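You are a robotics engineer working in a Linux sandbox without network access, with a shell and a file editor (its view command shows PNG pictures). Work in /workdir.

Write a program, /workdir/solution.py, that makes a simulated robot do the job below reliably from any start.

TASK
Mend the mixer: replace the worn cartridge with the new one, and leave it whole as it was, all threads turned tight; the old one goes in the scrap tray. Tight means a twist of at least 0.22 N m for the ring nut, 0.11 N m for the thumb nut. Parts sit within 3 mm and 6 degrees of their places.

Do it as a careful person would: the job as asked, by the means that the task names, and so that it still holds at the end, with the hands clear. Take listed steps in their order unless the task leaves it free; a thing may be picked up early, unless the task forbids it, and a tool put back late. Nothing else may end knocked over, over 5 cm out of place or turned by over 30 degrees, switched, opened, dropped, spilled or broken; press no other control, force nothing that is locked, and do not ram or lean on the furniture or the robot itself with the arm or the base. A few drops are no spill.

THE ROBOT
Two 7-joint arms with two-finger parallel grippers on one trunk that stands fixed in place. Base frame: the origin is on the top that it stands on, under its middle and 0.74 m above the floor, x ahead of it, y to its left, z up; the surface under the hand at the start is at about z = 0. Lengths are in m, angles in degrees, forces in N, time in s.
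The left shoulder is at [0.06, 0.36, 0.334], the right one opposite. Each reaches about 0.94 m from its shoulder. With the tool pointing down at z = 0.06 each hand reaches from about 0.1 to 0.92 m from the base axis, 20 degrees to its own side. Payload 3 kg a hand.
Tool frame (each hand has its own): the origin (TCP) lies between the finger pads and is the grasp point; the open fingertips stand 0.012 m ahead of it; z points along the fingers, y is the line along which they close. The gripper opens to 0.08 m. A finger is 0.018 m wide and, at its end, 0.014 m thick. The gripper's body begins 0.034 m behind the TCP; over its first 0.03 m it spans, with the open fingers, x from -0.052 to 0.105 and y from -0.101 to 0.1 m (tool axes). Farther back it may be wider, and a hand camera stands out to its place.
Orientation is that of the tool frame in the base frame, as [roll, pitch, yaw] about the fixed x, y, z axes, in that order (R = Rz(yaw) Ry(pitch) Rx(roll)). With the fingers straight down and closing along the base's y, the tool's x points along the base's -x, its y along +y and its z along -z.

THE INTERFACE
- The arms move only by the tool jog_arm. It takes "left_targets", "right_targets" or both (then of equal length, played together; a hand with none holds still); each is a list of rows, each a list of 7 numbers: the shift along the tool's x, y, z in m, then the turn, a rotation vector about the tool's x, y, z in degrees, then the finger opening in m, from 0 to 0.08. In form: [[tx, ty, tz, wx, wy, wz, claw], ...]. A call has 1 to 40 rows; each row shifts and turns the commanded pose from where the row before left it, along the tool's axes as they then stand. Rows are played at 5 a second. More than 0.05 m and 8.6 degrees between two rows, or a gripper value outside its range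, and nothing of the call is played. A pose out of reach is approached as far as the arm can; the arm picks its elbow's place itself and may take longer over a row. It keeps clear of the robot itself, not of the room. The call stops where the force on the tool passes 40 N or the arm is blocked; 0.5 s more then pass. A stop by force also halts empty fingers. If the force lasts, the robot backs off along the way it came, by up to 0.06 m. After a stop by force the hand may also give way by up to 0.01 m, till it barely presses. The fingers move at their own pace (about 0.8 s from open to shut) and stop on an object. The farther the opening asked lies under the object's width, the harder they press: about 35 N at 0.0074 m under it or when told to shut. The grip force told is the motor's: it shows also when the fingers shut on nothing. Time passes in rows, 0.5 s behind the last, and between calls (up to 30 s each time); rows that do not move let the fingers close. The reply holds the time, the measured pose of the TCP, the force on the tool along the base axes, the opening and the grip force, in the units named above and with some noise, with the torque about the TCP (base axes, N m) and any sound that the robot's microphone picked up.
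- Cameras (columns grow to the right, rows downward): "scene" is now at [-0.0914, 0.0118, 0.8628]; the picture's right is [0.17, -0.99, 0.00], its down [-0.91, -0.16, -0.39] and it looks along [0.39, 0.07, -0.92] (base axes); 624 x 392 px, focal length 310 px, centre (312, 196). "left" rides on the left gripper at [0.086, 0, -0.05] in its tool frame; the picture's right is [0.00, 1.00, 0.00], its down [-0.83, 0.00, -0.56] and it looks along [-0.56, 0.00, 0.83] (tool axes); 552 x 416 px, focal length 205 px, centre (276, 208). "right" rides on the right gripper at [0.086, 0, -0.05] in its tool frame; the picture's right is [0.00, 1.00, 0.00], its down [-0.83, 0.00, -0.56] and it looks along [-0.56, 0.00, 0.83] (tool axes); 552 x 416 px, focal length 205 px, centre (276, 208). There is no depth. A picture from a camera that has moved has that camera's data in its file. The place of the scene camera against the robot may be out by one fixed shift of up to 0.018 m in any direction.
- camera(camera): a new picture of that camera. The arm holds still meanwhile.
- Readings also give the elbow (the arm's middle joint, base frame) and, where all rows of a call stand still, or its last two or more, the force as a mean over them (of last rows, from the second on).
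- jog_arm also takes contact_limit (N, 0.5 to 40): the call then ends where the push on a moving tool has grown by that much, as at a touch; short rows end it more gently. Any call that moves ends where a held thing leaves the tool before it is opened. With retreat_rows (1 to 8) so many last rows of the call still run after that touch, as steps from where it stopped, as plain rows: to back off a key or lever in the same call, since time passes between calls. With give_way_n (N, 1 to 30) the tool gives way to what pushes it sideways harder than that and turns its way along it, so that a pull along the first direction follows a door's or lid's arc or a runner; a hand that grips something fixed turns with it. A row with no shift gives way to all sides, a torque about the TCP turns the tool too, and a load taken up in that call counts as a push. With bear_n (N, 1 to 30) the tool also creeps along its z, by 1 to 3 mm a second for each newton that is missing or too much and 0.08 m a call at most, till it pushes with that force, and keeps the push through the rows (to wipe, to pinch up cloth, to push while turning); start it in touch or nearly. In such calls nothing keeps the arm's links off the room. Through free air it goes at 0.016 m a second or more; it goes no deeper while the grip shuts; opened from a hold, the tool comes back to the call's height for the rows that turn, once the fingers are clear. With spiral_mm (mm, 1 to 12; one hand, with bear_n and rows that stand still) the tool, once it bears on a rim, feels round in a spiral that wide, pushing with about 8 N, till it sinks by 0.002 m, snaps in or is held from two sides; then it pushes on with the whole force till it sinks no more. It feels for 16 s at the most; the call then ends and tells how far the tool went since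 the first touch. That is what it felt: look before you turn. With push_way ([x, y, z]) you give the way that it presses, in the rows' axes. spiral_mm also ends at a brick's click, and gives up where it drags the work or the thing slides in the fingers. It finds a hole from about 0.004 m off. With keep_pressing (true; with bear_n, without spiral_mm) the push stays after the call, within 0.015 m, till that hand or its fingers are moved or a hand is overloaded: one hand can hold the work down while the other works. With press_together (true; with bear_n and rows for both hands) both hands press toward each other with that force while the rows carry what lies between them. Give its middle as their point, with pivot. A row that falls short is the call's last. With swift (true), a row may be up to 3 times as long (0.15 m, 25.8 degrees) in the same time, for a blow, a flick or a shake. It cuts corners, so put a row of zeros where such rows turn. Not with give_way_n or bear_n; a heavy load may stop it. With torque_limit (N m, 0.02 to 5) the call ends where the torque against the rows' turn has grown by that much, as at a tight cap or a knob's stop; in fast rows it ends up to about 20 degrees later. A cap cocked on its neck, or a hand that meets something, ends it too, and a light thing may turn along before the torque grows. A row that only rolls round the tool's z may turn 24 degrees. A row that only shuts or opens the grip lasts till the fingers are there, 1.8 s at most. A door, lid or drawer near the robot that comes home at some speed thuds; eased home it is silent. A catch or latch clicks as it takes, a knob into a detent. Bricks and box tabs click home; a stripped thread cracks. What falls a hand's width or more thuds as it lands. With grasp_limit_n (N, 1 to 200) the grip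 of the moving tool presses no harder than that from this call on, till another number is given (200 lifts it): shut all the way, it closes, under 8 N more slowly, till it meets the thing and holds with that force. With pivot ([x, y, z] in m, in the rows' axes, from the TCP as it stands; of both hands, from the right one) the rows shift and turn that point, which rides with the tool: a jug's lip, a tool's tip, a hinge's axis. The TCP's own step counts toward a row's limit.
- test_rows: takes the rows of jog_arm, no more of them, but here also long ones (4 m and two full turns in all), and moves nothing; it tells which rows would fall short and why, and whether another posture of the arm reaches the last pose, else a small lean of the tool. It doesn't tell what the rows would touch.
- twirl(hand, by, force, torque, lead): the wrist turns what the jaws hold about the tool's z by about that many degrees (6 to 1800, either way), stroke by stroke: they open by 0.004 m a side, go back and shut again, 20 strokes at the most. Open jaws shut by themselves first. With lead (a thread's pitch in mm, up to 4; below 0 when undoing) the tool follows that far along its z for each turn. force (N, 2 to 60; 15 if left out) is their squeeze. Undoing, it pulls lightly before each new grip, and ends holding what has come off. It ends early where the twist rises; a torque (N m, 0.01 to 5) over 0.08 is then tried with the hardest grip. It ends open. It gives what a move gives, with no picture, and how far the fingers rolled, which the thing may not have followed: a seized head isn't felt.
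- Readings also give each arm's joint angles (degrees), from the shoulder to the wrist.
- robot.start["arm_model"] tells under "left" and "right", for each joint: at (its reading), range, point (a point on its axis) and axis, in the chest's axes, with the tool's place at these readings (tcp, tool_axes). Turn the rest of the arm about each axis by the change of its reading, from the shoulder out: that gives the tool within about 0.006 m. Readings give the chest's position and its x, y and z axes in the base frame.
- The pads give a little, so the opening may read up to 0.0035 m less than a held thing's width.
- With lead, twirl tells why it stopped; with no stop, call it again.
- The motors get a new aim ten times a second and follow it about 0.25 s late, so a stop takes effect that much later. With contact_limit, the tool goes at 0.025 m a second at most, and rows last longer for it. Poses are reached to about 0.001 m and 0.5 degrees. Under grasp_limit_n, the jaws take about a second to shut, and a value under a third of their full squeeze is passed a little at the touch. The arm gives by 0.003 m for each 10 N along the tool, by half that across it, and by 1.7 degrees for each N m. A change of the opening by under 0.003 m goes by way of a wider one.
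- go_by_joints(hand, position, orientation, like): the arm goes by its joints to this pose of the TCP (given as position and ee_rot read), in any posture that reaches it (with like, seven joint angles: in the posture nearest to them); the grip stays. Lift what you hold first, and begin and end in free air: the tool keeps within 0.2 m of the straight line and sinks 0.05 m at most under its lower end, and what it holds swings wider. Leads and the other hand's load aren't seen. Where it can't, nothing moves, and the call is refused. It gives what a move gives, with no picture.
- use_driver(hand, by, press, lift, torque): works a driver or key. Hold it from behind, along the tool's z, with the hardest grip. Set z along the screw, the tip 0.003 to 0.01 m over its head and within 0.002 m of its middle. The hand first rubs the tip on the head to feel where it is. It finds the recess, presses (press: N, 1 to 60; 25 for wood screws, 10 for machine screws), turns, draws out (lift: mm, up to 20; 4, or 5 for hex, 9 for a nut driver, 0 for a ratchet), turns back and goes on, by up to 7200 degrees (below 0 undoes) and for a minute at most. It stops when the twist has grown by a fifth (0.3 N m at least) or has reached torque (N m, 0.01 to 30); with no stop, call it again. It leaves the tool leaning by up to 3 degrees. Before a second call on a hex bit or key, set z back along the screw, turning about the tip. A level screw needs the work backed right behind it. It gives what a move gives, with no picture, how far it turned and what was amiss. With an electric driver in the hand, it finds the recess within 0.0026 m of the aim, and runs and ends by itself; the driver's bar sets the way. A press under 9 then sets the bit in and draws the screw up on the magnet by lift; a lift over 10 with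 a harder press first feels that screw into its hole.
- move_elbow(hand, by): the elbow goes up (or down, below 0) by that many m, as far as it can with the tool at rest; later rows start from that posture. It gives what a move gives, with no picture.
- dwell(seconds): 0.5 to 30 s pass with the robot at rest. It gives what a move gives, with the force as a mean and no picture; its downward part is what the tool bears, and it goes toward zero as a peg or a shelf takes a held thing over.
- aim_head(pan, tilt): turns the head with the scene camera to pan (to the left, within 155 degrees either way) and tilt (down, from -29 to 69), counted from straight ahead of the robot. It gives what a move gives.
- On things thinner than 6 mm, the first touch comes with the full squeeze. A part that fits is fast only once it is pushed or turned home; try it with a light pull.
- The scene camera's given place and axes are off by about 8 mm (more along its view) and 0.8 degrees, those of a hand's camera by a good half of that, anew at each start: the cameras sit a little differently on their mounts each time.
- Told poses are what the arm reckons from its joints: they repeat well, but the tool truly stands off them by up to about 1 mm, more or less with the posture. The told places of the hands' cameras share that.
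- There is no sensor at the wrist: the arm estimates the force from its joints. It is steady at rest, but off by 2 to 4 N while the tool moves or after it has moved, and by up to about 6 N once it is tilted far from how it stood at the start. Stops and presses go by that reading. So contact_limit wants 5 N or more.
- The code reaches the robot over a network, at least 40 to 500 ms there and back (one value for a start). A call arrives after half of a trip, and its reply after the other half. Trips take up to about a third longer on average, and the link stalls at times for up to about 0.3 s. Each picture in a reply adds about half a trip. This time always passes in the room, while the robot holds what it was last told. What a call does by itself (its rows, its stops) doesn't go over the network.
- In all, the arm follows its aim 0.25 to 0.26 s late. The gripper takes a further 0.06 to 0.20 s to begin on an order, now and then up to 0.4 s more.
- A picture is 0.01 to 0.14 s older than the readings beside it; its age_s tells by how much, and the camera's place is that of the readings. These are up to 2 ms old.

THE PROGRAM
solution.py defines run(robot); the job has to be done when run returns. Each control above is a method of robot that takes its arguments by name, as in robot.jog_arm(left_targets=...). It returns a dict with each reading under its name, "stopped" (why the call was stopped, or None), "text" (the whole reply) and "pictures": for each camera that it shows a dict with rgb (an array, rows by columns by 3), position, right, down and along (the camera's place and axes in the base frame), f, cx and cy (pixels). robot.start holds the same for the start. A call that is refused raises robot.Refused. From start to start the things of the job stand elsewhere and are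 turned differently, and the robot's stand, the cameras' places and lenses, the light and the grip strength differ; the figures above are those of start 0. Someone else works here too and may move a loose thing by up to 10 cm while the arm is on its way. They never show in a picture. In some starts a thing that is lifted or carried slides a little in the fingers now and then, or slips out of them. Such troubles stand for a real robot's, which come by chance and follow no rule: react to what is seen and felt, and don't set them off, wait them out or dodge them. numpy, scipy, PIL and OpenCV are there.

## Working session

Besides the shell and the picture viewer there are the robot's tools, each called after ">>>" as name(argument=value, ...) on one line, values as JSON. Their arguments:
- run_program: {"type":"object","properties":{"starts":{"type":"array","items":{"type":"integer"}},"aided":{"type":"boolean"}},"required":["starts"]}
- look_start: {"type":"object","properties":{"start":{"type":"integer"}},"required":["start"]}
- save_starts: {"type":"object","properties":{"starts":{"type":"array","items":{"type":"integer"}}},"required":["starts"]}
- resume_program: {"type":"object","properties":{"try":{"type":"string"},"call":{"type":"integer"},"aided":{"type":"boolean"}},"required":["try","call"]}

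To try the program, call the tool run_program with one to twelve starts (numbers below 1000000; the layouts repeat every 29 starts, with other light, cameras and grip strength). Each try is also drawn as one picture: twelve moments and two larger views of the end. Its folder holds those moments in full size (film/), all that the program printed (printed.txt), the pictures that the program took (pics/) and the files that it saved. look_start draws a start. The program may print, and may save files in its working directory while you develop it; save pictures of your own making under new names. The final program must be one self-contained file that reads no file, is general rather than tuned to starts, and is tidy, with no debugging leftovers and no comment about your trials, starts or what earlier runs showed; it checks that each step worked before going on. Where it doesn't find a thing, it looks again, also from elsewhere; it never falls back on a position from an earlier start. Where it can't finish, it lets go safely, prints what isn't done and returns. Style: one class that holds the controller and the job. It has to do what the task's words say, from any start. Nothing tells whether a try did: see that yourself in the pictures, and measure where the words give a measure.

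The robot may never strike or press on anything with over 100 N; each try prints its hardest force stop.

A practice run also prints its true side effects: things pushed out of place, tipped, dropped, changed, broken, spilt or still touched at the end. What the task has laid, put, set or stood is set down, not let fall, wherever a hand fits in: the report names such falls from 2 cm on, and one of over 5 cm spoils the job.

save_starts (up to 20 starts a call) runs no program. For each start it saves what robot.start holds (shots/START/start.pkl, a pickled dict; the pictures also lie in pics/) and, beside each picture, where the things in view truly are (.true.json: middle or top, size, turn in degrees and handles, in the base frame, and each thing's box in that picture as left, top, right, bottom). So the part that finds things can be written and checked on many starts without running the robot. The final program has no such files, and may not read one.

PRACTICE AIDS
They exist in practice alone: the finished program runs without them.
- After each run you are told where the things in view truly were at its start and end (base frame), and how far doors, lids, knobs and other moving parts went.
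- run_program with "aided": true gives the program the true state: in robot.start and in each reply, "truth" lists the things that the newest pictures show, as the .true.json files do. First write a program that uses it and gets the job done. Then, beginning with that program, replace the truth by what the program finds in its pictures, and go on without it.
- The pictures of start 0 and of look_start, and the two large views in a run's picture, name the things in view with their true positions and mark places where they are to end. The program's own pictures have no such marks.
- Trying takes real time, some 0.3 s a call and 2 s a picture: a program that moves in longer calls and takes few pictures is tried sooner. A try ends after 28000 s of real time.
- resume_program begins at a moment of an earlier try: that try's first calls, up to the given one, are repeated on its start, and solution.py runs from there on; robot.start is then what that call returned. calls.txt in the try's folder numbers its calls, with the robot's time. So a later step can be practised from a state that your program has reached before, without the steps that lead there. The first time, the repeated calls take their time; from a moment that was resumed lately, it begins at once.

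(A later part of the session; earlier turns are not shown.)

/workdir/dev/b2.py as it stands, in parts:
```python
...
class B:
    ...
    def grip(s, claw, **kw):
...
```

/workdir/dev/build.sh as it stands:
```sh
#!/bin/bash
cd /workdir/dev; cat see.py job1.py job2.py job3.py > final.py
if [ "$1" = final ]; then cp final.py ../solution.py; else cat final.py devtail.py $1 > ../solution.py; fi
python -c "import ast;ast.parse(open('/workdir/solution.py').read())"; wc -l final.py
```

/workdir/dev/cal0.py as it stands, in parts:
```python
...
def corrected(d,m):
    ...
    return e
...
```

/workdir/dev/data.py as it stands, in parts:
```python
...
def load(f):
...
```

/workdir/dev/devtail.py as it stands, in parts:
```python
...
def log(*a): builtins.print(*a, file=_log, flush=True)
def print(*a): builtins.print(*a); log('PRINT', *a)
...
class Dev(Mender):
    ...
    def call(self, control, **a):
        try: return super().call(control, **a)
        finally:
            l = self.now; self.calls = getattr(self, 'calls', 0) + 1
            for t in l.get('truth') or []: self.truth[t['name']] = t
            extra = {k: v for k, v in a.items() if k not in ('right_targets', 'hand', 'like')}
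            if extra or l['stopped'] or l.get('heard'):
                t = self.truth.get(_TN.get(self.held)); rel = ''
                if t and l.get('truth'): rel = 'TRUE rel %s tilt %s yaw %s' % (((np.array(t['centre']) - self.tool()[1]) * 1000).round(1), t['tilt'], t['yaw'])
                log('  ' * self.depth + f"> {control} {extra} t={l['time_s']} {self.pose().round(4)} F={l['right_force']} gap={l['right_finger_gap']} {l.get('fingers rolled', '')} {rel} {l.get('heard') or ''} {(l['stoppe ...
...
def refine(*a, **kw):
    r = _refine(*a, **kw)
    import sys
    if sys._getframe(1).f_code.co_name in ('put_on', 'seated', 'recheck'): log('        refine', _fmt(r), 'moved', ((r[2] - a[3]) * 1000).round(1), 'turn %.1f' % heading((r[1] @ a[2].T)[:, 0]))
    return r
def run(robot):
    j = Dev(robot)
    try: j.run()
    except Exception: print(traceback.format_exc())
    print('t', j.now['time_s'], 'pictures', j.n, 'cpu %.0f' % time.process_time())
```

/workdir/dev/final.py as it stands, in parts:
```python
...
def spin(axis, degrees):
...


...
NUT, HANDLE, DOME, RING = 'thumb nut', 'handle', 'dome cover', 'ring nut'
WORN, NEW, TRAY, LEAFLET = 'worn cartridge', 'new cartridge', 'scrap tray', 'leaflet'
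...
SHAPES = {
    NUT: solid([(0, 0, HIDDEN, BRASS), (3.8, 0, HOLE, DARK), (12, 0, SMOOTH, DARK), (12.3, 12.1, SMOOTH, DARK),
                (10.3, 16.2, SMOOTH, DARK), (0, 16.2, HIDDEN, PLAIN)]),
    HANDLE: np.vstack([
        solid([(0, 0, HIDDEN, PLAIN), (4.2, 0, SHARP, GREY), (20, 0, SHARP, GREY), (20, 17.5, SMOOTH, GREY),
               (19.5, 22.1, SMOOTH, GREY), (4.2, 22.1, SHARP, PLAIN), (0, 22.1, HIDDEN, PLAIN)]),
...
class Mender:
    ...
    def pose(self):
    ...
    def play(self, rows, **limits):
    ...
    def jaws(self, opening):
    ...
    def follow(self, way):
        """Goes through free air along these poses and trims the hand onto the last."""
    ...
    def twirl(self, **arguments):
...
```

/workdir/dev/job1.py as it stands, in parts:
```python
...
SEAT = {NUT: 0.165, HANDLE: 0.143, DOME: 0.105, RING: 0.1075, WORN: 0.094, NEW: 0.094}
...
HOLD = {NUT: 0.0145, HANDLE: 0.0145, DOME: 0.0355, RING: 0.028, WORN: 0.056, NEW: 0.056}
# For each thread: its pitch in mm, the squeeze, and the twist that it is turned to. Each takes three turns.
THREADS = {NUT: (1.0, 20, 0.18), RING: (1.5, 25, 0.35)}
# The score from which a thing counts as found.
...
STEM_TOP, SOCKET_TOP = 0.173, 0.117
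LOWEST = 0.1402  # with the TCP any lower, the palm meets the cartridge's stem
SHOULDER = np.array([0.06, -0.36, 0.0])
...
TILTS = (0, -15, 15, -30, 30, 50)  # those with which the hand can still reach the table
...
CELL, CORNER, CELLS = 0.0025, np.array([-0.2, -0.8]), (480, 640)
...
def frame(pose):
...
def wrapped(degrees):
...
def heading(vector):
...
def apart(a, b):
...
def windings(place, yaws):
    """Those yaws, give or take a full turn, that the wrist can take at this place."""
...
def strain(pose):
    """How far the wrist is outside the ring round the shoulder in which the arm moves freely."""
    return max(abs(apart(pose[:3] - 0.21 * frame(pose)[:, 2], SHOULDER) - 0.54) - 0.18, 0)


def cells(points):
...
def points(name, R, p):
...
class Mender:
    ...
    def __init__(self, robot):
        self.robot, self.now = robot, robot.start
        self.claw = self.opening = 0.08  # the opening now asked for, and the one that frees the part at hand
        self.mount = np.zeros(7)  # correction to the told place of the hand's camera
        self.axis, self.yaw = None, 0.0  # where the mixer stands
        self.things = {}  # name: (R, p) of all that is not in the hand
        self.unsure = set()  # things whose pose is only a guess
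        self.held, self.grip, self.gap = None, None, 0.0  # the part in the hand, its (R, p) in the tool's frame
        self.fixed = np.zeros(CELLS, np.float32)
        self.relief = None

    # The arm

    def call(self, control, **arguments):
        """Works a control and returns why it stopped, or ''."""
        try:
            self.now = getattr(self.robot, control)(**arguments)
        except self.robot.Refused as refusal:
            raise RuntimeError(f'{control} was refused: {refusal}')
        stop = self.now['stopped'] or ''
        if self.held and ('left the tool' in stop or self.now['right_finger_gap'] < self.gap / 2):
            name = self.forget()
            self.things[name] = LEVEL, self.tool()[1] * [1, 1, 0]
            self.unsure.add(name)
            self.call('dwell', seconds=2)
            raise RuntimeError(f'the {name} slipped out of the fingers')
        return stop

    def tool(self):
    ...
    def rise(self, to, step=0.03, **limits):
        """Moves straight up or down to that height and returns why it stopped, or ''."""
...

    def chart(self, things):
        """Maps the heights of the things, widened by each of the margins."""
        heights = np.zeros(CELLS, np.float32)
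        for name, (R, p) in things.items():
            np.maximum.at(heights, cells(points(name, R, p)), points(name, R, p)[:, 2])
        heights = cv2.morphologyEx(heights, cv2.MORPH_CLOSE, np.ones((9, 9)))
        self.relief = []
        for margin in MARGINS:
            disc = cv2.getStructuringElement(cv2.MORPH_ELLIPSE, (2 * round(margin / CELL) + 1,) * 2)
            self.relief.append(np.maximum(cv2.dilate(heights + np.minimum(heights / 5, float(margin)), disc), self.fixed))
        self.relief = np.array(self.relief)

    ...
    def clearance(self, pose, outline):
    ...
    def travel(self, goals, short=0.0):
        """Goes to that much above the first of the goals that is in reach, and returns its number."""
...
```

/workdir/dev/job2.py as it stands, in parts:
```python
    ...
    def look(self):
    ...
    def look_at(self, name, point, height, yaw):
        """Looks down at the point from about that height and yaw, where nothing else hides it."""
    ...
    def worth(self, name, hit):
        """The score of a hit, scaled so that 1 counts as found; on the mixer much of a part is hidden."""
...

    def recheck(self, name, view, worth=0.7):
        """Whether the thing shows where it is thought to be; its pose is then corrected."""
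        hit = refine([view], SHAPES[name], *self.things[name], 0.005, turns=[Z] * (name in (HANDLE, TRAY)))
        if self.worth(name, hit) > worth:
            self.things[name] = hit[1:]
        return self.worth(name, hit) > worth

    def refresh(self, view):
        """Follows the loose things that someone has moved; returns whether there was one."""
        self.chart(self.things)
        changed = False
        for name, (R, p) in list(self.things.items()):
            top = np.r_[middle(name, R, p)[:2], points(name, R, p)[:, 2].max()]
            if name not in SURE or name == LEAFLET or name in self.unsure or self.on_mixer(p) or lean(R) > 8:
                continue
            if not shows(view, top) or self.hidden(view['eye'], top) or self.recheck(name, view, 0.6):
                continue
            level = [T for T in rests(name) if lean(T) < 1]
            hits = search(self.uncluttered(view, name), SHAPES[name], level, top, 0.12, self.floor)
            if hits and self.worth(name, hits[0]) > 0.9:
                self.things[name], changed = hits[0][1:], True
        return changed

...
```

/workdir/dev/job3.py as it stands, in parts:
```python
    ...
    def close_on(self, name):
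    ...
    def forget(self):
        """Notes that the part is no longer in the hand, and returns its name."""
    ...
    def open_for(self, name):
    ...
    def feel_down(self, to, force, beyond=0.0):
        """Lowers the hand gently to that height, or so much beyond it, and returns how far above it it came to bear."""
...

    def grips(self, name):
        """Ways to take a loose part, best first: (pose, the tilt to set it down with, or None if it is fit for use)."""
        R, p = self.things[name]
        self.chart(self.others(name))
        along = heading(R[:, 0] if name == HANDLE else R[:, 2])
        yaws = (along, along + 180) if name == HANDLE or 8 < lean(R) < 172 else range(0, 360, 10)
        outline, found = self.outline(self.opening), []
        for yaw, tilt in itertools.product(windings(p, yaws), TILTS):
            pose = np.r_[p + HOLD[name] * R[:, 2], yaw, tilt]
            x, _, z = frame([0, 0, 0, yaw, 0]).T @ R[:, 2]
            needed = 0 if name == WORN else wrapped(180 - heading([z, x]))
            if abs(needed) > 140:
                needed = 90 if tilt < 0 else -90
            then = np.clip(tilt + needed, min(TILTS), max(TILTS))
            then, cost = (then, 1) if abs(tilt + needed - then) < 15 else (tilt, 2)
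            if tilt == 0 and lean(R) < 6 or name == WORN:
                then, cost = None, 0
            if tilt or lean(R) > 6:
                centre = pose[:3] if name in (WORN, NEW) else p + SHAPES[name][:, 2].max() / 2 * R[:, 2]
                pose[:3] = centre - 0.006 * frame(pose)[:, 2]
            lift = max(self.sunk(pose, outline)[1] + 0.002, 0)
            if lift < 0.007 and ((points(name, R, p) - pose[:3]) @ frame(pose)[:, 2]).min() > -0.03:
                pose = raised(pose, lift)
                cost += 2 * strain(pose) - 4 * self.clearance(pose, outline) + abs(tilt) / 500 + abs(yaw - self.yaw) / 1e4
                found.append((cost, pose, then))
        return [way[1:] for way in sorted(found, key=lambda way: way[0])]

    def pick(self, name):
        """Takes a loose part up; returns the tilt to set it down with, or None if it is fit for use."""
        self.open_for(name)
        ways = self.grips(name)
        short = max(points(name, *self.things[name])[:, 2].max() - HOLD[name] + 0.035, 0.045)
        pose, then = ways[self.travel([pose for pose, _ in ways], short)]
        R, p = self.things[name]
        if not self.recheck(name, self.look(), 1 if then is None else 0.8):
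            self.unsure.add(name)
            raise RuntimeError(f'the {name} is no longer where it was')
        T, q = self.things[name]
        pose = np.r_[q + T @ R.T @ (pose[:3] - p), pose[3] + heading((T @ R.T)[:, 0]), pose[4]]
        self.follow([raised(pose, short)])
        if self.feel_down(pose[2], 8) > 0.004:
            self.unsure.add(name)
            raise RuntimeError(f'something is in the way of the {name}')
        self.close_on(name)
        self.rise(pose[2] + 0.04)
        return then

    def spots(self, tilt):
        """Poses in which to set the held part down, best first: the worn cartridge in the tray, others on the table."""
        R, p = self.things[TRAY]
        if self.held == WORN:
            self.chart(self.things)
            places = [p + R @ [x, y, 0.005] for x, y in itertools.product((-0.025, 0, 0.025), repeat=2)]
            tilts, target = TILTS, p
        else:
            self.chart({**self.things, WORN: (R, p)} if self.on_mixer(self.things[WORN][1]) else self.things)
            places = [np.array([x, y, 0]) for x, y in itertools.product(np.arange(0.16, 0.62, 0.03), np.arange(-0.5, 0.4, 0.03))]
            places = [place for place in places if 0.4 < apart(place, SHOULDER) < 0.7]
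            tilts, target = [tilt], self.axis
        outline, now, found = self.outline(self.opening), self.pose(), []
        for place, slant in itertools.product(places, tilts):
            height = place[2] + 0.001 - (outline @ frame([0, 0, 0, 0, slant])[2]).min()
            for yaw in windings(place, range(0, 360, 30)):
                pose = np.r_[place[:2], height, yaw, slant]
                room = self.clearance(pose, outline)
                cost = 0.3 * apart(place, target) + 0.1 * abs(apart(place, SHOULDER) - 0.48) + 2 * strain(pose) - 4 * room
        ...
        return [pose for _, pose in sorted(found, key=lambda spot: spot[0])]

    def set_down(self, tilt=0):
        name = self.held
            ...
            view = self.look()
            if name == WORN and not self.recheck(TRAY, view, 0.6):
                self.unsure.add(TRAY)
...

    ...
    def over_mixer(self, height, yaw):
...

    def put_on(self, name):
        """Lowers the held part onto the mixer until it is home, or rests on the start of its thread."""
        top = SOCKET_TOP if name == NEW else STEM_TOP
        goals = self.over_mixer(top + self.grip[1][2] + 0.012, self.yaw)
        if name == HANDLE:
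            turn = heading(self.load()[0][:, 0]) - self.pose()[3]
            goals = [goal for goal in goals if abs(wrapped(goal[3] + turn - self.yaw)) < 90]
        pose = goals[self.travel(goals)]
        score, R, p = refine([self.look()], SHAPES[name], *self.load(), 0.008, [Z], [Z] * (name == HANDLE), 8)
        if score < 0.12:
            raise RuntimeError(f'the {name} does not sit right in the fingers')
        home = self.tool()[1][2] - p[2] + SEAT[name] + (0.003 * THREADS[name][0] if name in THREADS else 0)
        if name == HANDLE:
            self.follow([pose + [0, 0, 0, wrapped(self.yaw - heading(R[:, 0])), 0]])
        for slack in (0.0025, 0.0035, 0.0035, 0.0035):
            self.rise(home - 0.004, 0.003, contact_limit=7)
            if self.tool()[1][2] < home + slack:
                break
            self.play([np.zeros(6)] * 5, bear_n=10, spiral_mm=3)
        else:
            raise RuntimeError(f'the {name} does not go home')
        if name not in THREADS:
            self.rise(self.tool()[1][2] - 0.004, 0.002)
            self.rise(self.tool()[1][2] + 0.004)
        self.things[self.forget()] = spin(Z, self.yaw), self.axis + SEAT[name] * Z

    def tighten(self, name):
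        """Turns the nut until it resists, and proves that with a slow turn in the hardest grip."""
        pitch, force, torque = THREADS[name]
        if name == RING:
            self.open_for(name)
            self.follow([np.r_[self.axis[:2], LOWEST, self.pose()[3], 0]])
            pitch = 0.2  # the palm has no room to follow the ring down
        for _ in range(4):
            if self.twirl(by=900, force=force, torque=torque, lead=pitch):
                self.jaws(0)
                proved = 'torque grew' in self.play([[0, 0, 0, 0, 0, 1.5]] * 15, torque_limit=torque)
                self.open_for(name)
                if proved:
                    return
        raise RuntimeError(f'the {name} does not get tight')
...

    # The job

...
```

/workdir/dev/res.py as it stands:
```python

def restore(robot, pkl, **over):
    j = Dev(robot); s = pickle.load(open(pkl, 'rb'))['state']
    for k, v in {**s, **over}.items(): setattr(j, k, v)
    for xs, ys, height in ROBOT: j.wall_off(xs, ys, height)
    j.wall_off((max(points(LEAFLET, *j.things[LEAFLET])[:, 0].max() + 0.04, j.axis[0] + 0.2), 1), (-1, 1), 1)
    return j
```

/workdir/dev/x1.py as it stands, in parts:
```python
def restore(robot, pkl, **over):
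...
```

```bash
cd /workdir/runs; grep -v "^>" 034_start0/log.txt | cut -c1-200; grep -i "crack\|click\|snap" 034_start0/log.txt
```

```text
start [ 0.3217  0.1299  0.1403 -0.3003 -0.1   ] [-0.4, -0.8, 0.5] [0.14, -0.12, 0.09] 0.0606 None  [(-142.0, 0.124, 0), (2.0, 0.134, 0)]
900 [ 0.3219  0.1298  0.1404 -0.4096  0.5001] [0.4, 0.0, 0.7] [0.01, 0.1, -0.1] 0.0603 900.0  [(39.0, 0.12, 0), (2.0, 0.134, 0)]
RING 0.12 [ 0.3213  0.1297  0.1405 29.9    -0.1   ] [0.8, -0.8, 1.2] [0.08, 0.08, -0.01] 0.0387 None  [(-20.0, 0.12, 0), (2.0, 0.134, 0)]
RING 0.12 [ 0.3215  0.1296  0.1404 66.9993  0.2   ] [0.3, 0.0, 1.5] [0.09, 0.21, 0.02] 0.0387 None stopped in row 16  [(-43.0, 0.12, 0), (2.0, 0.134, 0)]
RING 0.12 [ 0.3216  0.13    0.1404 79.8993  0.2   ] [-0.1, 0.0, 1.5] [0.09, -0.03, 0.01] 0.0384 None stopped in row 8 ( [(-53.0, 0.12, 0), (2.0, 0.134, 0)]
RING 0.12 [ 0.322   0.1302  0.1405 35.6997  0.1   ] [0.0, -0.1, 0.7] [0.14, -0.04, 0.01] 0.039 None stopped in row 37  [(-108.0, 0.12, 0), (2.0, 0.134, 0)]
RING 0.12 [ 0.3217  0.1299  0.1403 54.4003 -0.2   ] [-0.8, 0.3, 0.4] [0.01, -0.05, 0.02] 0.0384 None stopped in row 25  [(-143.0, 0.12, 0), (2.0, 0.133, 0)]
RING 0.12 [ 0.322   0.1301  0.1408 87.9    -0.3   ] [0.2, -0.7, 0.8] [0.02, 0.17, -0.08] 0.039 None stopped in row 3 ( [(-145.0, 0.12, 0), (2.0, 0.133, 0)]
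RING 0.15 [ 0.322   0.13    0.1407 85.4003  0.2   ] [0.1, 0.1, 1.0] [0.04, -0.12, 0.02] 0.039 None stopped in row 4 ( [(-149.0, 0.12, 0), (2.0, 0.133, 0)]
RING 0.15 [ 0.322   0.13    0.1406 88.8003  0.2   ] [-0.4, -0.2, 1.7] [0.11, 0.04, -0.18] 0.0393 None stopped in row 3 ( [(-151.0, 0.12, 0), (2.0, 0.133, 0)]
RING 0.2 [ 0.322   0.13    0.1405 86.4003  0.2   ] [0.3, 0.5, 1.6] [0.09, 0.11, -0.32] 0.0393 None stopped in row 4 ( [(-154.0, 0.12, 0), (2.0, 0.133, 0)]
RING 0.2 [ 0.322   0.1299  0.1404 88.3     0.2   ] [-1.1, -0.6, 1.1] [-0.01, 0.04, -0.05] 0.0393 None stopped in row 3 ( [(-156.0, 0.12, 0), (2.0, 0.133, 0)]
RING 0.25 [ 0.3218  0.1299  0.1403 89.6     0.2   ] [0.0, 0.3, 1.0] [-0.04, 0.08, -0.22] 0.039 None stopped in row 2 ( [(-157.0, 0.12, 0), (2.0, 0.133, 0)]
RING 0.3 [ 0.3218  0.1298  0.1401 89.4     0.2   ] [0.3, -0.8, 0.8] [0.16, 0.02, -0.27] 0.039 None stopped in row 3 ( [(-158.0, 0.12, 0), (2.0, 0.133, 0)]
RING 0.35 [ 0.3218  0.13    0.141  89.8    -0.1   ] [3.4, 0.4, 1.1] [0.22, 0.03, -0.28] 0.0387 None stopped in row 2 ( [(-159.0, 0.12, 0), (2.0, 0.133, 0)]
RING 0.4 [ 0.3217  0.13    0.1409 89.7    -0.1   ] [-0.5, -1.2, 1.1] [0.14, -0.01, -0.08] 0.0387 None stopped in row 3 ( [(-159.0, 0.12, 0), (2.0, 0.133, 0)]
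RING 0.15 [ 0.3219  0.1297  0.1401 90.3    -0.1   ] [0.6, 0.3, 0.8] [-0.12, -0.15, -0.11] 0.0387 None stopped in row 2 ( [(-160.0, 0.12, 0), (2.0, 0.133, 0)]
RING 0.25 [ 0.3217  0.1297  0.14   90.     -0.2   ] [-0.1, 0.0, 1.0] [0.06, 0.05, -0.02] 0.0387 None stopped in row 2 ( [(-160.0, 0.119, 0), (2.0, 0.133, 0)]
RING 0.35 [ 0.3219  0.13    0.14   90.3    -0.1   ] [0.2, -1.2, 2.6] [0.12, 0.11, 0.06] 0.0387 None stopped in row 2 ( [(-161.0, 0.119, 0), (2.0, 0.133, 0)]
RING 0.45 [ 0.3216  0.1303  0.1401 89.2002 -0.1   ] [0.0, -1.0, 2.3] [0.12, 0.17, 0.16] 0.0387 None stopped in row 3 ( [(-162.0, 0.119, 0), (2.0, 0.133, 0)]
RING 0.15 [ 0.322   0.1304  0.1382 30.3     0.    ] [0.7, -1.9, 4.7] [0.1, 0.06, 0.12] 0.0393 None  [(138.0, 0.119, 0), (1.0, 0.133, 0)]
RING 0.15 [ 0.3217  0.1297  0.1381 54.5993  0.2   ] [1.3, -0.8, 1.6] [0.15, 0.13, -0.08] 0.0393 None stopped in row 25  [(103.0, 0.119, 0), (0.0, 0.133, 0)]
RING 0.2 [ 0.3217  0.1298  0.1382 86.4002 -0.1   ] [0.9, -0.2, 2.9] [0.04, 0.16, -0.09] 0.039 None stopped in row 4 ( [(101.0, 0.119, 0), (0.0, 0.133, 0)]
RING 0.25 [ 0.3217  0.1303  0.138  87.5003 -0.2   ] [0.0, 0.1, 1.0] [0.01, -0.11, -0.09] 0.039 None stopped in row 3 ( [(100.0, 0.119, 0), (0.0, 0.133, 0)]
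RING 0.3 [ 0.322   0.1305  0.138  79.801   0.3   ] [1.2, -1.3, 1.1] [0.09, 0.1, -0.15] 0.039 None stopped in row 9 ( [(94.0, 0.119, 0), (0.0, 0.133, 0)]
RING 0.35 [ 0.3218  0.1299  0.1381 81.1    -0.    ] [1.3, -0.4, 0.8] [0.07, 0.12, 0.08] 0.039 None stopped in row 7 ( [(93.0, 0.119, 0), (0.0, 0.133, 0)]
RING 0.15 [ 0.322   0.1302  0.1395 88.5     0.    ] [-0.1, 0.1, 1.3] [0.14, -0.24, -0.46] 0.0396 None stopped in row 3 ( [(93.0, 0.119, 0), (0.0, 0.133, 0)]
RING 0.3 [ 0.3221  0.1304  0.1393 78.2997 -0.1   ] [0.4, -0.7, 1.4] [0.04, 0.04, -0.04] 0.039 None stopped in row 10  [(93.0, 0.119, 0), (0.0, 0.133, 0)]
RING -0.15 [ 0.322   0.1303  0.1399 90.      0.    ] [0.9, 1.1, 0.9] [-0.02, 0.0, -0.19] 0.0393 None stopped in row 2 ( [(93.0, 0.119, 0), (0.0, 0.133, 0)]
RING -0.25 [ 0.322   0.1303  0.14   90.3     0.    ] [0.7, -1.4, 2.3] [0.06, 0.2, 0.24] 0.0393 None stopped in row 2 ( [(93.0, 0.119, 0), (0.0, 0.133, 0)]
RING -0.35 [  0.3221   0.1295   0.1391 108.8      0.    ] [0.6, 0.3, 2.5] [-0.31, 0.29, -0.07] 0.039 None stopped in row 14  [(93.0, 0.119, 0), (0.0, 0.133, 0)]
RING -0.45 [  0.3222   0.13     0.14   143.1     -0.2   ] [0.6, -0.4, 0.3] [0.32, -0.12, -0.19] 0.0387 None stopped in row 37  [(93.0, 0.119, 0), (0.0, 0.133, 0)]
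```

```bash
cd /workdir/dev; cat res.py > x1.py; cat >> x1.py <<'E'
def run(robot):
    j = restore(robot, glob.glob('/workdir/runs/029_start0/v044*')[0], held=None, claw=0.0)
    def tell(tag):
        r = robot.camera(camera='right'); T = {t['name']: t for t in r['truth']}
        log(tag, j.pose().round(4), j.now['right_force'], j.now['right_ft_torque'], j.now['right_finger_gap'], j.now.get('fingers rolled'), j.now.get('heard'), (j.now['stopped'] or '')[:18], [(T[n]['yaw'], T[n]['centre'][2], T[n]['tilt']) for n in ('thumb nut', 'mixer handle') if n in T])
    tell('start')
    j.twirl(by=900, force=20, torque=0.18, lead=1.0); tell('900')
    for lim in [0.12] * 6 + [0.15, 0.15, 0.18, 0.18, 0.21, 0.21, 0.24, 0.24, 0.27, 0.27, 0.3, 0.3, 0.35, 0.35, 0.4, 0.45, 0.5, 0.6, 0.8, 1.2]:
        j.jaws(0.044)
        j.follow([np.r_[j.axis[:2] + [0.0003, 0.0005], 0.179, 90, 0]])
        j.jaws(0)
        j.play([[0, 0, 0, 0, 0, 1.5 * np.sign(lim)]] * 40, torque_limit=abs(float(lim))); tell(f'NUT {lim}')
import glob
E
./build.sh x1.py
```

```text
990 final.py
```

>>> resume_program(try="029_start0", call=321, aided=true)

```text
start 0: the program ran to its end; ended at 1204 s after 146 calls; force stops 0; side effects: mx finial is still touched; picture: runs/035_start0/film.png
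truly, at the start (base frame, m): new cartridge middle [0.257, 0.005, 0.04], turned 62.0 degrees; dome cover middle [0.322, 0.13, 0.123], turned -90.0 degrees; mixer handle middle [0.289, 0.13, 0.156], turned -90.0 degrees; thumb nut middle [0.322, 0.13, 0.174], turned -90.0 degrees; scrap top [0.264, -0.135, 0.004], turned -78.0 degrees; leaflet middle [0.569, 0.02, 0.133], turned -82.0 degrees; scrap tray middle [0.264, -0.135, 0.014], turned -78.0 degrees
truly, at the end (base frame, m): ring nut middle [0.322, 0.13, 0.119], turned 79.0 degrees; dome cover middle [0.322, 0.13, 0.123], turned -91.0 degrees; mixer handle middle [0.289, 0.13, 0.156], turned -90.0 degrees; thumb nut middle [0.322, 0.13, 0.174], turned 108.0 degrees; worn cartridge middle [0.254, -0.139, 0.044], turned -60.0 degrees; scrap top [0.264, -0.135, 0.004], turned -78.0 degrees; leaflet middle [0.569, 0.02, 0.133], turned -82.0 degrees; scrap tray middle [0.264, -0.135, 0.014], turned -78.0 degrees
```

```bash
cd /workdir/runs; grep -v "^>" 035_start0/log.txt | cut -c1-200; grep -i "crack\|click\|snap" 035_start0/log.txt | cut -c1-150
```

```text
start [ 0.3217  0.1302  0.1819 -0.0003 -0.1   ] [2.0, 1.0, 2.5] [-0.12, 0.12, -0.03] 0.0237 None None stopped in row 7 ( [(109.0, 0.177, 0), (-90.0, 0.156, 0)]
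900 [ 0.3218  0.1302  0.1799 -1.2031 -0.3   ] [0.6, -0.1, 1.6] [0.0, 0.02, -0.12] 0.0378 900.0 None  [(-76.0, 0.174, 0), (-90.0, 0.156, 0)]
NUT 0.12 [ 0.3217  0.1299  0.1792 30.3002  0.1   ] [-2.9, -1.1, 1.1] [0.06, -0.1, 0.1] 0.0237 None None  [(-136.0, 0.174, 0), (-90.0, 0.156, 0)]
NUT 0.12 [ 0.3219  0.1305  0.179  86.2005  0.3   ] [-0.7, -0.1, 1.1] [0.06, 0.0, -0.08] 0.0237 None None stopped in row 5 ( [(-139.0, 0.174, 0), (-90.0, 0.156, 0)]
NUT 0.12 [ 0.3216  0.1298  0.1787 29.8998 -0.1   ] [0.3, 0.2, 0.3] [-0.15, 0.08, -0.01] 0.0237 None None  [(163.0, 0.174, 0), (-90.0, 0.156, 0)]
NUT 0.12 [ 0.3219  0.1297  0.1794 52.5    -0.    ] [0.5, 0.3, 0.2] [-0.18, 0.03, -0.2] 0.0237 None None stopped in row 26  [(127.0, 0.174, 0), (-90.0, 0.156, 0)]
NUT 0.12 [ 0.3219  0.1301  0.1789 83.8     0.    ] [0.9, 0.1, 1.4] [-0.07, 0.18, -0.18] 0.024 None None stopped in row 6 ( [(120.0, 0.174, 0), (-90.0, 0.156, 0)]
NUT 0.12 [ 0.3219  0.1301  0.1788 89.4     0.    ] [0.1, -0.6, 1.0] [-0.03, -0.05, -0.11] 0.0243 None None stopped in row 2 ( [(119.0, 0.174, 0), (-90.0, 0.156, 0)]
NUT 0.15 [ 0.3219  0.13    0.1787 87.7002 -0.1   ] [0.3, -0.5, 0.4] [-0.06, -0.01, -0.09] 0.0243 None None stopped in row 3 ( [(118.0, 0.174, 0), (-90.0, 0.156, 0)]
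NUT 0.15 [ 0.3219  0.13    0.1796 88.9003 -0.1   ] [1.4, 1.2, 0.6] [-0.09, 0.26, -0.12] 0.024 None None stopped in row 3 ( [(116.0, 0.174, 0), (-90.0, 0.156, 0)]
NUT 0.18 [ 0.3218  0.13    0.1784 82.     -0.    ] [0.0, -0.5, 1.2] [-0.04, -0.05, -0.12] 0.024 None None stopped in row 7 ( [(109.0, 0.174, 0), (-90.0, 0.156, 0)]
NUT 0.18 [ 0.3218  0.13    0.1788 89.2005  0.1   ] [0.5, -0.3, 1.2] [0.17, 0.05, -0.07] 0.0237 None None stopped in row 2 ( [(109.0, 0.174, 0), (-90.0, 0.156, 0)]
NUT 0.21 [ 0.3218  0.1302  0.1787 89.5     0.    ] [0.5, -0.5, 0.8] [-0.01, 0.07, -0.1] 0.0237 None None stopped in row 2 ( [(109.0, 0.174, 0), (-90.0, 0.156, 0)]
NUT 0.21 [ 0.3217  0.1293  0.1797 89.5002  0.1   ] [0.0, 0.0, 0.6] [0.07, -0.05, -0.08] 0.0237 None None stopped in row 3 ( [(109.0, 0.174, 0), (-90.0, 0.156, 0)]
NUT 0.24 [ 0.3219  0.1301  0.1791 88.7    -0.1   ] [-0.2, -0.3, 0.6] [0.07, -0.01, -0.12] 0.0237 None None stopped in row 3 ( [(109.0, 0.174, 0), (-90.0, 0.156, 0)]
NUT 0.24 [ 0.3219  0.1302  0.179  89.8    -0.1   ] [0.8, 0.1, 0.6] [0.04, 0.02, 0.12] 0.0237 None None stopped in row 2 ( [(109.0, 0.174, 0), (-90.0, 0.156, 0)]
NUT 0.27 [ 0.3219  0.1302  0.179  89.1     0.    ] [1.1, 0.2, 1.3] [-0.14, 0.19, -0.23] 0.0237 None None stopped in row 3 ( [(109.0, 0.174, 0), (-90.0, 0.156, 0)]
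NUT 0.27 [ 0.3219  0.1301  0.1786 31.4998 -0.1   ] [-0.1, -0.1, 1.3] [0.02, 0.09, 0.02] 0.0237 None None stopped in row 40  [(109.0, 0.174, 0), (-90.0, 0.156, 0)]
NUT 0.3 [ 0.3218  0.1298  0.179  88.4009 -0.1   ] [-0.6, -1.0, 1.0] [0.09, 0.08, 0.0] 0.0237 None None stopped in row 3 ( [(109.0, 0.174, 0), (-90.0, 0.156, 0)]
NUT 0.3 [ 0.3217  0.1299  0.1789 88.7007 -0.2   ] [1.0, 0.4, 1.1] [-0.02, -0.01, -0.09] 0.0237 None None stopped in row 3 ( [(109.0, 0.174, 0), (-90.0, 0.156, 0)]
NUT 0.35 [ 0.3217  0.1301  0.1788 88.8     0.    ] [0.8, 0.2, 0.3] [-0.04, 0.16, -0.11] 0.0237 None None stopped in row 3 ( [(109.0, 0.174, 0), (-90.0, 0.156, 0)]
NUT 0.35 [ 0.3217  0.1303  0.1787 88.8    -0.    ] [0.1, 0.0, 2.4] [-0.02, -0.11, 0.03] 0.0237 None None stopped in row 3 ( [(109.0, 0.174, 0), (-90.0, 0.156, 0)]
NUT 0.4 [ 0.3221  0.1304  0.1793 60.1    -0.    ] [0.0, -0.6, 0.1] [0.08, 0.01, -0.05] 0.0237 None None stopped in row 21  [(109.0, 0.174, 0), (-90.0, 0.156, 0)]
NUT 0.45 [ 0.3223  0.1304  0.179  30.4997 -0.2   ] [0.7, -0.4, 1.8] [-0.03, 0.02, 0.35] 0.0237 None None  [(108.0, 0.174, 0), (-90.0, 0.156, 0)]
NUT 0.5 [ 0.3218  0.13    0.1786 30.5005  0.3   ] [0.5, -0.2, 0.8] [-0.1, 0.05, 0.39] 0.0237 None None  [(108.0, 0.174, 0), (-90.0, 0.156, 0)]
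NUT 0.6 [ 0.322   0.13    0.1791 30.7998 -0.1   ] [1.4, 0.0, 1.6] [-0.1, 0.01, 0.24] 0.0237 None None  [(108.0, 0.174, 0), (-90.0, 0.156, 0)]
NUT 0.8 [ 0.3221  0.1301  0.179  30.3997 -0.2   ] [-0.1, -0.7, 0.9] [-0.03, 0.05, 0.29] 0.0237 None None  [(108.0, 0.174, 0), (-90.0, 0.156, 0)]
NUT 1.2 [ 0.3222  0.1301  0.1788 30.5998 -0.1   ] [0.5, 0.6, 1.7] [-0.08, 0.13, 0.33] 0.0237 None None  [(108.0, 0.174, 0), (-90.0, 0.156, 0)]
```

```bash
cd /workdir/dev; cat > t_tmp.py <<'E'
from data import *
import collections
C=collections.defaultdict(collections.Counter)
for f in sorted(glob.glob('/workdir/runs/02[49]_*/v*.pkl')):
    d=pickle.load(open(f,'rb')); lab=os.path.basename(f)[5:-4]
    for t in d['truth'] or []:
        if t['name'] in('ring nut','worn cartridge','new cartridge') and 0.11<t['centre'][2]<0.14: C[t['name'],lab][t['centre'][2]]+=1
for k in sorted(C): print(k,dict(C[k]))
d=pickle.load(open(glob.glob('/workdir/runs/029_start0/v025*')[0],'rb')); print(d['truth'])
E
python t_tmp.py
```

```text
('new cartridge', 'done_domecover') {0.133: 11}
('new cartridge', 'done_mixerhandle') {0.133: 11}
('new cartridge', 'done_newcartridge') {0.134: 11}
('new cartridge', 'done_ringnut') {0.133: 11}
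('new cartridge', 'done_thumbnut') {0.133: 11}
('new cartridge', 'end') {0.133: 11}
('new cartridge', 'far_domecover') {0.133: 11}
('new cartridge', 'far_mixerhandle') {0.133: 11}
('new cartridge', 'far_ringnut') {0.134: 11}
('new cartridge', 'far_thumbnut') {0.133: 11}
('new cartridge', 'grip2_domecover') {0.133: 11}
('new cartridge', 'grip2_mixerhandle') {0.133: 11}
('new cartridge', 'grip2_ringnut') {0.134: 11}
('new cartridge', 'grip2_thumbnut') {0.133: 11}
('new cartridge', 'in_domecover') {0.133: 11}
('new cartridge', 'in_mixerhandle') {0.133: 11}
('new cartridge', 'in_newcartridge') {0.134: 11}
('new cartridge', 'in_ringnut') {0.134: 11}
('new cartridge', 'in_thumbnut') {0.133: 11}
('new cartridge', 'locate_domecover') {0.133: 2}
('new cartridge', 'locate_handle') {0.133: 2}
('new cartridge', 'locate_ringnut') {0.134: 2}
('new cartridge', 'locate_scraptray') {0.133: 2}
('new cartridge', 'locate_thumbnut') {0.133: 2}
('new cartridge', 'locate_worncartridge') {0.133: 2}
('new cartridge', 'near_domecover') {0.133: 11}
('new cartridge', 'near_mixerhandle') {0.133: 11}
('new cartridge', 'near_ringnut') {0.134: 12}
('new cartridge', 'near_thumbnut') {0.133: 11}
('new cartridge', 'over_domecover') {0.133: 11}
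('new cartridge', 'over_mixerhandle') {0.133: 11}
('new cartridge', 'over_ringnut') {0.134: 11}
('new cartridge', 'over_thumbnut') {0.133: 11}
('new cartridge', 'pick_domecover') {0.133: 2}
('new cartridge', 'pick_handle') {0.133: 2}
('new cartridge', 'pick_ringnut') {0.134: 3}
('new cartridge', 'pick_thumbnut') {0.133: 2}
('new cartridge', 'puton_domecover') {0.133: 2}
('new cartridge', 'puton_handle') {0.133: 2}
('new cartridge', 'puton_ringnut') {0.134: 2}
('new cartridge', 'puton_thumbnut') {0.133: 2}
('new cartridge', 'seated_domecover') {0.133: 2}
('new cartridge', 'seated_handle') {0.133: 2}
('new cartridge', 'seated_newcartridge') {0.134: 2}
('new cartridge', 'seated_ringnut') {0.133: 2}
('new cartridge', 'seated_thumbnut') {0.133: 2}
('new cartridge', 'setdown_ringnut') {0.134: 2}
('new cartridge', 'up_domecover') {0.133: 11}
('new cartridge', 'up_mixerhandle') {0.133: 11}
('new cartridge', 'up_ringnut') {0.134: 11}
('new cartridge', 'up_thumbnut') {0.133: 11}
('ring nut', 'done_domecover') {0.12: 2, 0.119: 9}
('ring nut', 'done_ringnut') {0.119: 10, 0.12: 1}
('ring nut', 'far_domecover') {0.119: 5}
('ring nut', 'far_mixerhandle') {0.119: 1}
('ring nut', 'grip_domecover') {0.12: 12}
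('ring nut', 'grip_ringnut') {0.12: 11}
('ring nut', 'in_domecover') {0.12: 2, 0.119: 8}
('ring nut', 'in_ringnut') {0.124: 11}
('ring nut', 'locate_domecover') {0.119: 2}
('ring nut', 'locate_handle') {0.119: 1}
('ring nut', 'off_domecover') {0.12: 12}
('ring nut', 'on_domecover') {0.12: 12}
('ring nut', 'on_ringnut') {0.12: 11}
('ring nut', 'over_domecover') {0.119: 10, 0.12: 1}
('ring nut', 'puton_domecover') {0.119: 2}
('ring nut', 'seated_domecover') {0.119: 2}
('ring nut', 'seated_ringnut') {0.119: 2}
('ring nut', 'trouble') {0.12: 1}
('ring nut', 'trouble_scene') {0.12: 1}
('worn cartridge', 'calb0') {0.133: 12}
('worn cartridge', 'calb180') {0.133: 12}
('worn cartridge', 'calb90') {0.133: 12}
('worn cartridge', 'grip_domecover') {0.133: 12}
('worn cartridge', 'grip_mixerhandle') {0.133: 12}
('worn cartridge', 'grip_ringnut') {0.133: 11}
('worn cartridge', 'grip_worncartridge') {0.134: 11}
('worn cartridge', 'off_domecover') {0.133: 12}
('worn cartridge', 'off_ringnut') {0.134: 11}
('worn cartridge', 'off_thumbnut') {0.133: 12}
('worn cartridge', 'on_domecover') {0.133: 12}
('worn cartridge', 'on_mixerhandle') {0.133: 12}
('worn cartridge', 'on_ringnut') {0.133: 11}
('worn cartridge', 'on_worncartridge') {0.134: 11}
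('worn cartridge', 'trouble') {0.133: 1}
('worn cartridge', 'trouble_scene') {0.133: 1}
[{'name': 'new cartridge', 'centre': [0.322, 0.129, 0.134], 'size': [0.025, 0.025, 0.079], 'yaw': 2.0, 'tilt': 0, 'foot_top_z': [0.094, 0.173]}, {'name': 'ring nut', 'centre': [0.371, 0.25, 0.012], 'size': [0.041, 0.041, 0.024], 'yaw': -61.0, 'tilt': 0, 'foot_top_z': [0.0, 0.025]}, {'name': 'dome cover', 'centre': [0.401, -0.08, 0.018], 'size': [0.048, 0.048, 0.036], 'yaw': -90.0, 'tilt': 0, 'foot_top_z': [0.0, 0.036]}, {'name': 'mixer handle', 'centre': [0.254, 0.28, 0.013], 'size': [0.043, 0.109, 0.026], 'yaw': 90.0, 'tilt': 0, 'foot_top_z': [0.0, 0.026]}, {'name': 'thumb nut', 'centre': [0.37, -0.021, 0.009], 'size': [0.025, 0.025, 0.017], 'yaw': 120.0, 'tilt': 0, 'foot_top_z': [0.0, 0.017]}, {'name': 'worn cartridge', 'centre': [0.254, -0.139, 0.044], 'size': [0.025, 0.025, 0.079], 'yaw': -60.0, 'tilt': 0, 'foot_top_z': [0.004, 0.083]}, {'name': 'scrap', 'top': [0.264, -0.135, 0.004], 'size': [0.124, 0.144], 'yaw': -78.0}, {'name': 'leaflet', 'centre': [0.569, 0.02, 0.133], 'size': [0.42, 0.193, 0.265], 'yaw': -82.0, 'tilt': 0, 'foot_top_z': [0.0, 0.265]}, {'name': 'scrap tray', 'centre': [0.264, -0.135, 0.014], 'size': [0.13, 0.15, 0.028], 'yaw': -78.0, 'tilt': 0, 'foot_top_z': [0.0, 0.028]}]
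```

```bash
cd /workdir/dev; python - <<'E'
import re
def sub(f, a, b, n=1):
    s=open(f).read(); assert s.count(a)>=1, (f,a); 
    if n==1: assert s.count(a)==1,(f,a,s.count(a))
    open(f,'w').write(s.replace(a,b))
sub('job1.py',"THREADS = {NUT: (1.0, 20, 0.18), RING: (1.5, 25, 0.35)}","THREADS = {NUT: (1.0, 20, 0.22), RING: (1.5, 25, 0.36)}")
sub('job1.py',"SHOULDER) - 0.54) - 0.18, 0)","SHOULDER) - 0.53) - 0.2, 0)")
sub('job1.py',"""        self.relief = None
""","""        self.relief = None
        self.heard = ''
""")
sub('job1.py',"""        stop = self.now['stopped'] or ''
""","""        stop = self.now['stopped'] or ''
        self.heard += str(self.now.get('heard') or '')
""")
sub('job1.py','''    def chart(self, things):
        """Maps the heights of the things, widened by each of the margins."""
        heights = np.zeros(CELLS, np.float32)
        for name, (R, p) in things.items():
            np.maximum.at(heights, cells(points(name, R, p)), points(name, R, p)[:, 2])
''','''    def chart(self, things, *clouds):
        """Maps the heights of the things and of any further points, widened by each of the margins."""
        heights = np.zeros(CELLS, np.float32)
        cloud = np.vstack([points(name, *pose) for name, pose in things.items()] + list(clouds))
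        np.maximum.at(heights, cells(cloud), cloud[:, 2])
''')
sub('job2.py','''    def recheck(self, name, view, worth=0.7):
        """Whether the thing shows where it is thought to be; its pose is then corrected."""
        hit = refine([view], SHAPES[name], *self.things[name], 0.005, turns=[Z] * (name in (HANDLE, TRAY)))
        if self.worth(name, hit) > worth:
''','''    def sighting(self, name, view):
        return refine([view], SHAPES[name], *self.things[name], 0.005, turns=[Z] * (name in (HANDLE, TRAY)))

    def glimpsed(self, name, view):
        return self.worth(name, self.sighting(name, view)) > 0.6

    def recheck(self, name, view, worth=0.7):
        """Whether the thing shows where it is thought to be; its pose is then corrected."""
        hit = self.sighting(name, view)
        if self.worth(name, hit) > worth:
''')
sub('job2.py',"or self.recheck(name, view, 0.6):","or self.glimpsed(name, view):")
sub('job3.py',"not self.recheck(TRAY, view, 0.6)","not self.glimpsed(TRAY, view)")
s=open('job3.py').read()
a=s.index("    def spots(self, tilt):"); b=s.index("    def set_down(")
s=s[:a]+'''    def parking(self):
        """Open places on the table, each with its cost."""
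        self.chart(self.things, points(WORN, *self.things[TRAY]))
        room = CELL * cv2.distanceTransform(np.uint8(self.relief[0] == 0), cv2.DIST_L2, 5)
        places = np.array(list(itertools.product(np.arange(0.18, 0.6, 0.03), np.arange(-0.36, 0.3, 0.03), [0])))
        costs = [0.3 * abs(apart(place, SHOULDER) - 0.46) + 0.1 * apart(place, self.axis) for place in places]
        costs -= np.minimum(room[cells(places)], 0.12)
        return [(cost, place) for cost, place in zip(costs, places) if 0.38 < apart(place, SHOULDER) < 0.7]

    def spots(self, tilt):
        """Poses in which to set the held part down, best first: the worn cartridge in the tray, others on the table."""
        if self.held == WORN:
            self.chart(self.things)
            R, p = self.things[TRAY]
            offsets = itertools.product((-0.03, -0.015, 0, 0.015, 0.03), repeat=2)
            places, tilts = [(0.5 * np.hypot(x, y), p + R @ [x, y, 0.005]) for x, y in offsets], TILTS
        else:
            places, tilts = self.parking(), [tilt]
        outline, now, found = self.outline(self.opening), self.pose(), []
        for (cost, place), slant in itertools.product(places, tilts):
            height = place[2] + 0.001 - (outline @ frame([0, 0, 0, 0, slant])[2]).min()
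            for yaw in windings(place, range(0, 360, 30)):
                pose = np.r_[place[:2], height, yaw, slant]
                room = self.clearance(pose, outline)
                effort = 2 * strain(pose) + abs(slant - now[4]) / 330 + abs(yaw - now[3]) / 1e4
                found += [(cost + effort - 4 * room, pose)] * int(room > 0)
        return [pose for _, pose in sorted(found, key=lambda spot: spot[0])]

'''+s[b:]
a=s.index("    def put_on(self, name):"); b=s.index("    # The job")
s=s[:a]+'''    def put_on(self, name):
        """Lowers the held part onto the mixer until it is home, or rests on the start of its thread."""
        top = SOCKET_TOP if name == NEW else STEM_TOP
        goals = self.over_mixer(top + self.grip[1][2] + 0.012, self.yaw)
        if name == HANDLE:
            turn = heading(self.load()[0][:, 0]) - self.pose()[3]
            goals = [goal for goal in goals if abs(wrapped(goal[3] + turn - self.yaw)) < 90]
        pose = goals[self.travel(goals)]
        score, R, p = self.height_fit(name, self.look(), *self.load())
        if score < 0.12:
            raise RuntimeError(f'the {name} does not sit right in the fingers')
        home = self.tool()[1][2] - p[2] + SEAT[name] + (0.003 * THREADS[name][0] if name in THREADS else 0)
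        if name == HANDLE:
            self.follow([pose + [0, 0, 0, wrapped(self.yaw - heading(R[:, 0])), 0]])
        self.heard = ''
        for slack in (0.0025, 0.0035, 0.0035, 0.0035):
            self.rise(home - 0.004, 0.003, contact_limit=7)
            if self.tool()[1][2] < home + slack or 'snap' in self.heard:
                break
            self.play([np.zeros(6)] * 5, bear_n=10, spiral_mm=3)
        else:
            raise RuntimeError(f'the {name} does not go home')
        if name not in THREADS:
            self.rise(self.tool()[1][2] - 0.004, 0.002)
            self.rise(self.tool()[1][2] + 0.004)
        if name in (DOME, HANDLE) and 'snap' not in self.heard:
            raise RuntimeError(f'the {name} does not snap home')
        self.things[self.forget()] = spin(Z, self.yaw), self.axis + SEAT[name] * Z

    def tighten(self, name):
        """Runs the nut down its thread, then turns it in slow strokes until it has withstood the twist three times."""
        pitch, force, torque = THREADS[name]
        start = np.r_[self.axis[:2], max(SEAT[name] + HOLD[name], LOWEST), heading(self.axis - SHOULDER) + 45, 0]
        if name == RING:
            self.open_for(name)
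            self.rise(LOWEST + 0.003 * pitch)
        self.twirl(by=900, force=force, torque=torque, lead=pitch)
        turned, withstood = self.now['fingers rolled'], 0
        for _ in range(24):
            self.open_for(name)
            self.follow([start])
            self.jaws(0)
            withstood += 'torque grew' in self.play([[0, 0, 0, 0, 0, 2]] * 40, torque_limit=torque)
            turned += start[3] - self.pose()[3]
            if withstood == 3:
                break
        if withstood < 3 or turned < 900:
            raise RuntimeError(f'the {name} does not run home and get tight')

    def height_fit(self, name, view, R, p):
        return refine([view], SHAPES[name], R, p, 0.007, [view['axes'][:, 0], Z], [Z] * (name == HANDLE), 8)

    def seated(self, name):
        """Whether the part shows in its place on the mixer, from one side or another."""
        R, p = spin(Z, self.yaw), self.axis + SEAT[name] * Z
        for turn in (0, 90, 180):
            score, T, q = self.height_fit(name, self.look_at(None, self.axis + 0.19 * Z, 0.21, self.yaw + turn), R, p)
            if score > 0.17 and -0.005 < q[2] - p[2] < 0.0028 and abs(heading((T @ R.T)[:, 0])) < 4:
                return True
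        return False

'''+s[b:]
s=s.replace('''            raise RuntimeError(f'something is in the way of the {name}')
        self.close_on(name)
''','''            raise RuntimeError(f'something is in the way of the {name}')
        self.follow([pose])
        self.close_on(name)
''')
s=s.replace('''            raise RuntimeError(f'something is in the way of the {name}')
        if name in THREADS:
''','''            raise RuntimeError(f'something is in the way of the {name}')
        self.follow([pose])
        if name in THREADS:
''')
open('job3.py','w').write(s)
sub('devtail.py',"in ('put_on', 'seated', 'recheck')","in ('height_fit',) or sys._getframe(2).f_code.co_name == 'recheck'")
sub('devtail.py',"            l = self.now; self.calls","            l = self.now; self.elbow = min(getattr(self, 'elbow', (9,)), (l['right_elbow'][2], *l['right_elbow'][:2])); self.calls")
sub('devtail.py',"'pictures', j.n,","'pictures', j.n, 'lowest elbow', j.elbow,")
E
grep -n "goals = self.over_mixer(height" -A8 job3.py; ./build.sh
```

```text
149:        goals = self.over_mixer(height, heading(R[:, 0]) if name == HANDLE else self.yaw)
150-        pose = goals[self.travel(goals, 0.21 - height)]
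151-        self.follow([raised(pose, 0.008)])
152-        if self.feel_down(height, 8) > 0.004:
153-            self.unsure.add(name)
154-            raise RuntimeError(f'something is in the way of the {name}')
155-        self.follow([pose])
156-        if name in THREADS:
157-            for _ in range(4):
1015 final.py
```

```bash
cd /workdir/dev; python - <<'E'
s=open('job3.py').read()
s=s.replace('''        if self.feel_down(pose[2], 8) > 0.004:
            self.unsure.add(name)
            raise RuntimeError(f'something is in the way of the {name}')
        self.follow([pose])
''','''        self.reach_for(name, pose)
''')
s=s.replace('''        if self.feel_down(height, 8) > 0.004:
            self.unsure.add(name)
            raise RuntimeError(f'something is in the way of the {name}')
        self.follow([pose])
''','''        self.reach_for(name, pose)
''')
s=s.replace('''    def grips(self, name):
''','''    def reach_for(self, name, pose):
        """Lowers the open hand round the part."""
        if self.feel_down(pose[2], 8) > 0.004:
            self.unsure.add(name)
            raise RuntimeError(f'something is in the way of the {name}')
        if not self.now['stopped']:
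            self.follow([pose])

    def grips(self, name):
''')
open('job3.py','w').write(s)
E
./build.sh; cat > rep.sh <<'E'
#!/bin/bash
# short report of a run
for d in /workdir/runs/$1_*; do echo "== $(basename $d): $(grep -h '^PRINT' $d/log.txt | sed 's/PRINT //' | cut -c1-150 | tr '\n' '|')"; done
E
chmod +x rep.sh
```

```text
1017 final.py
```

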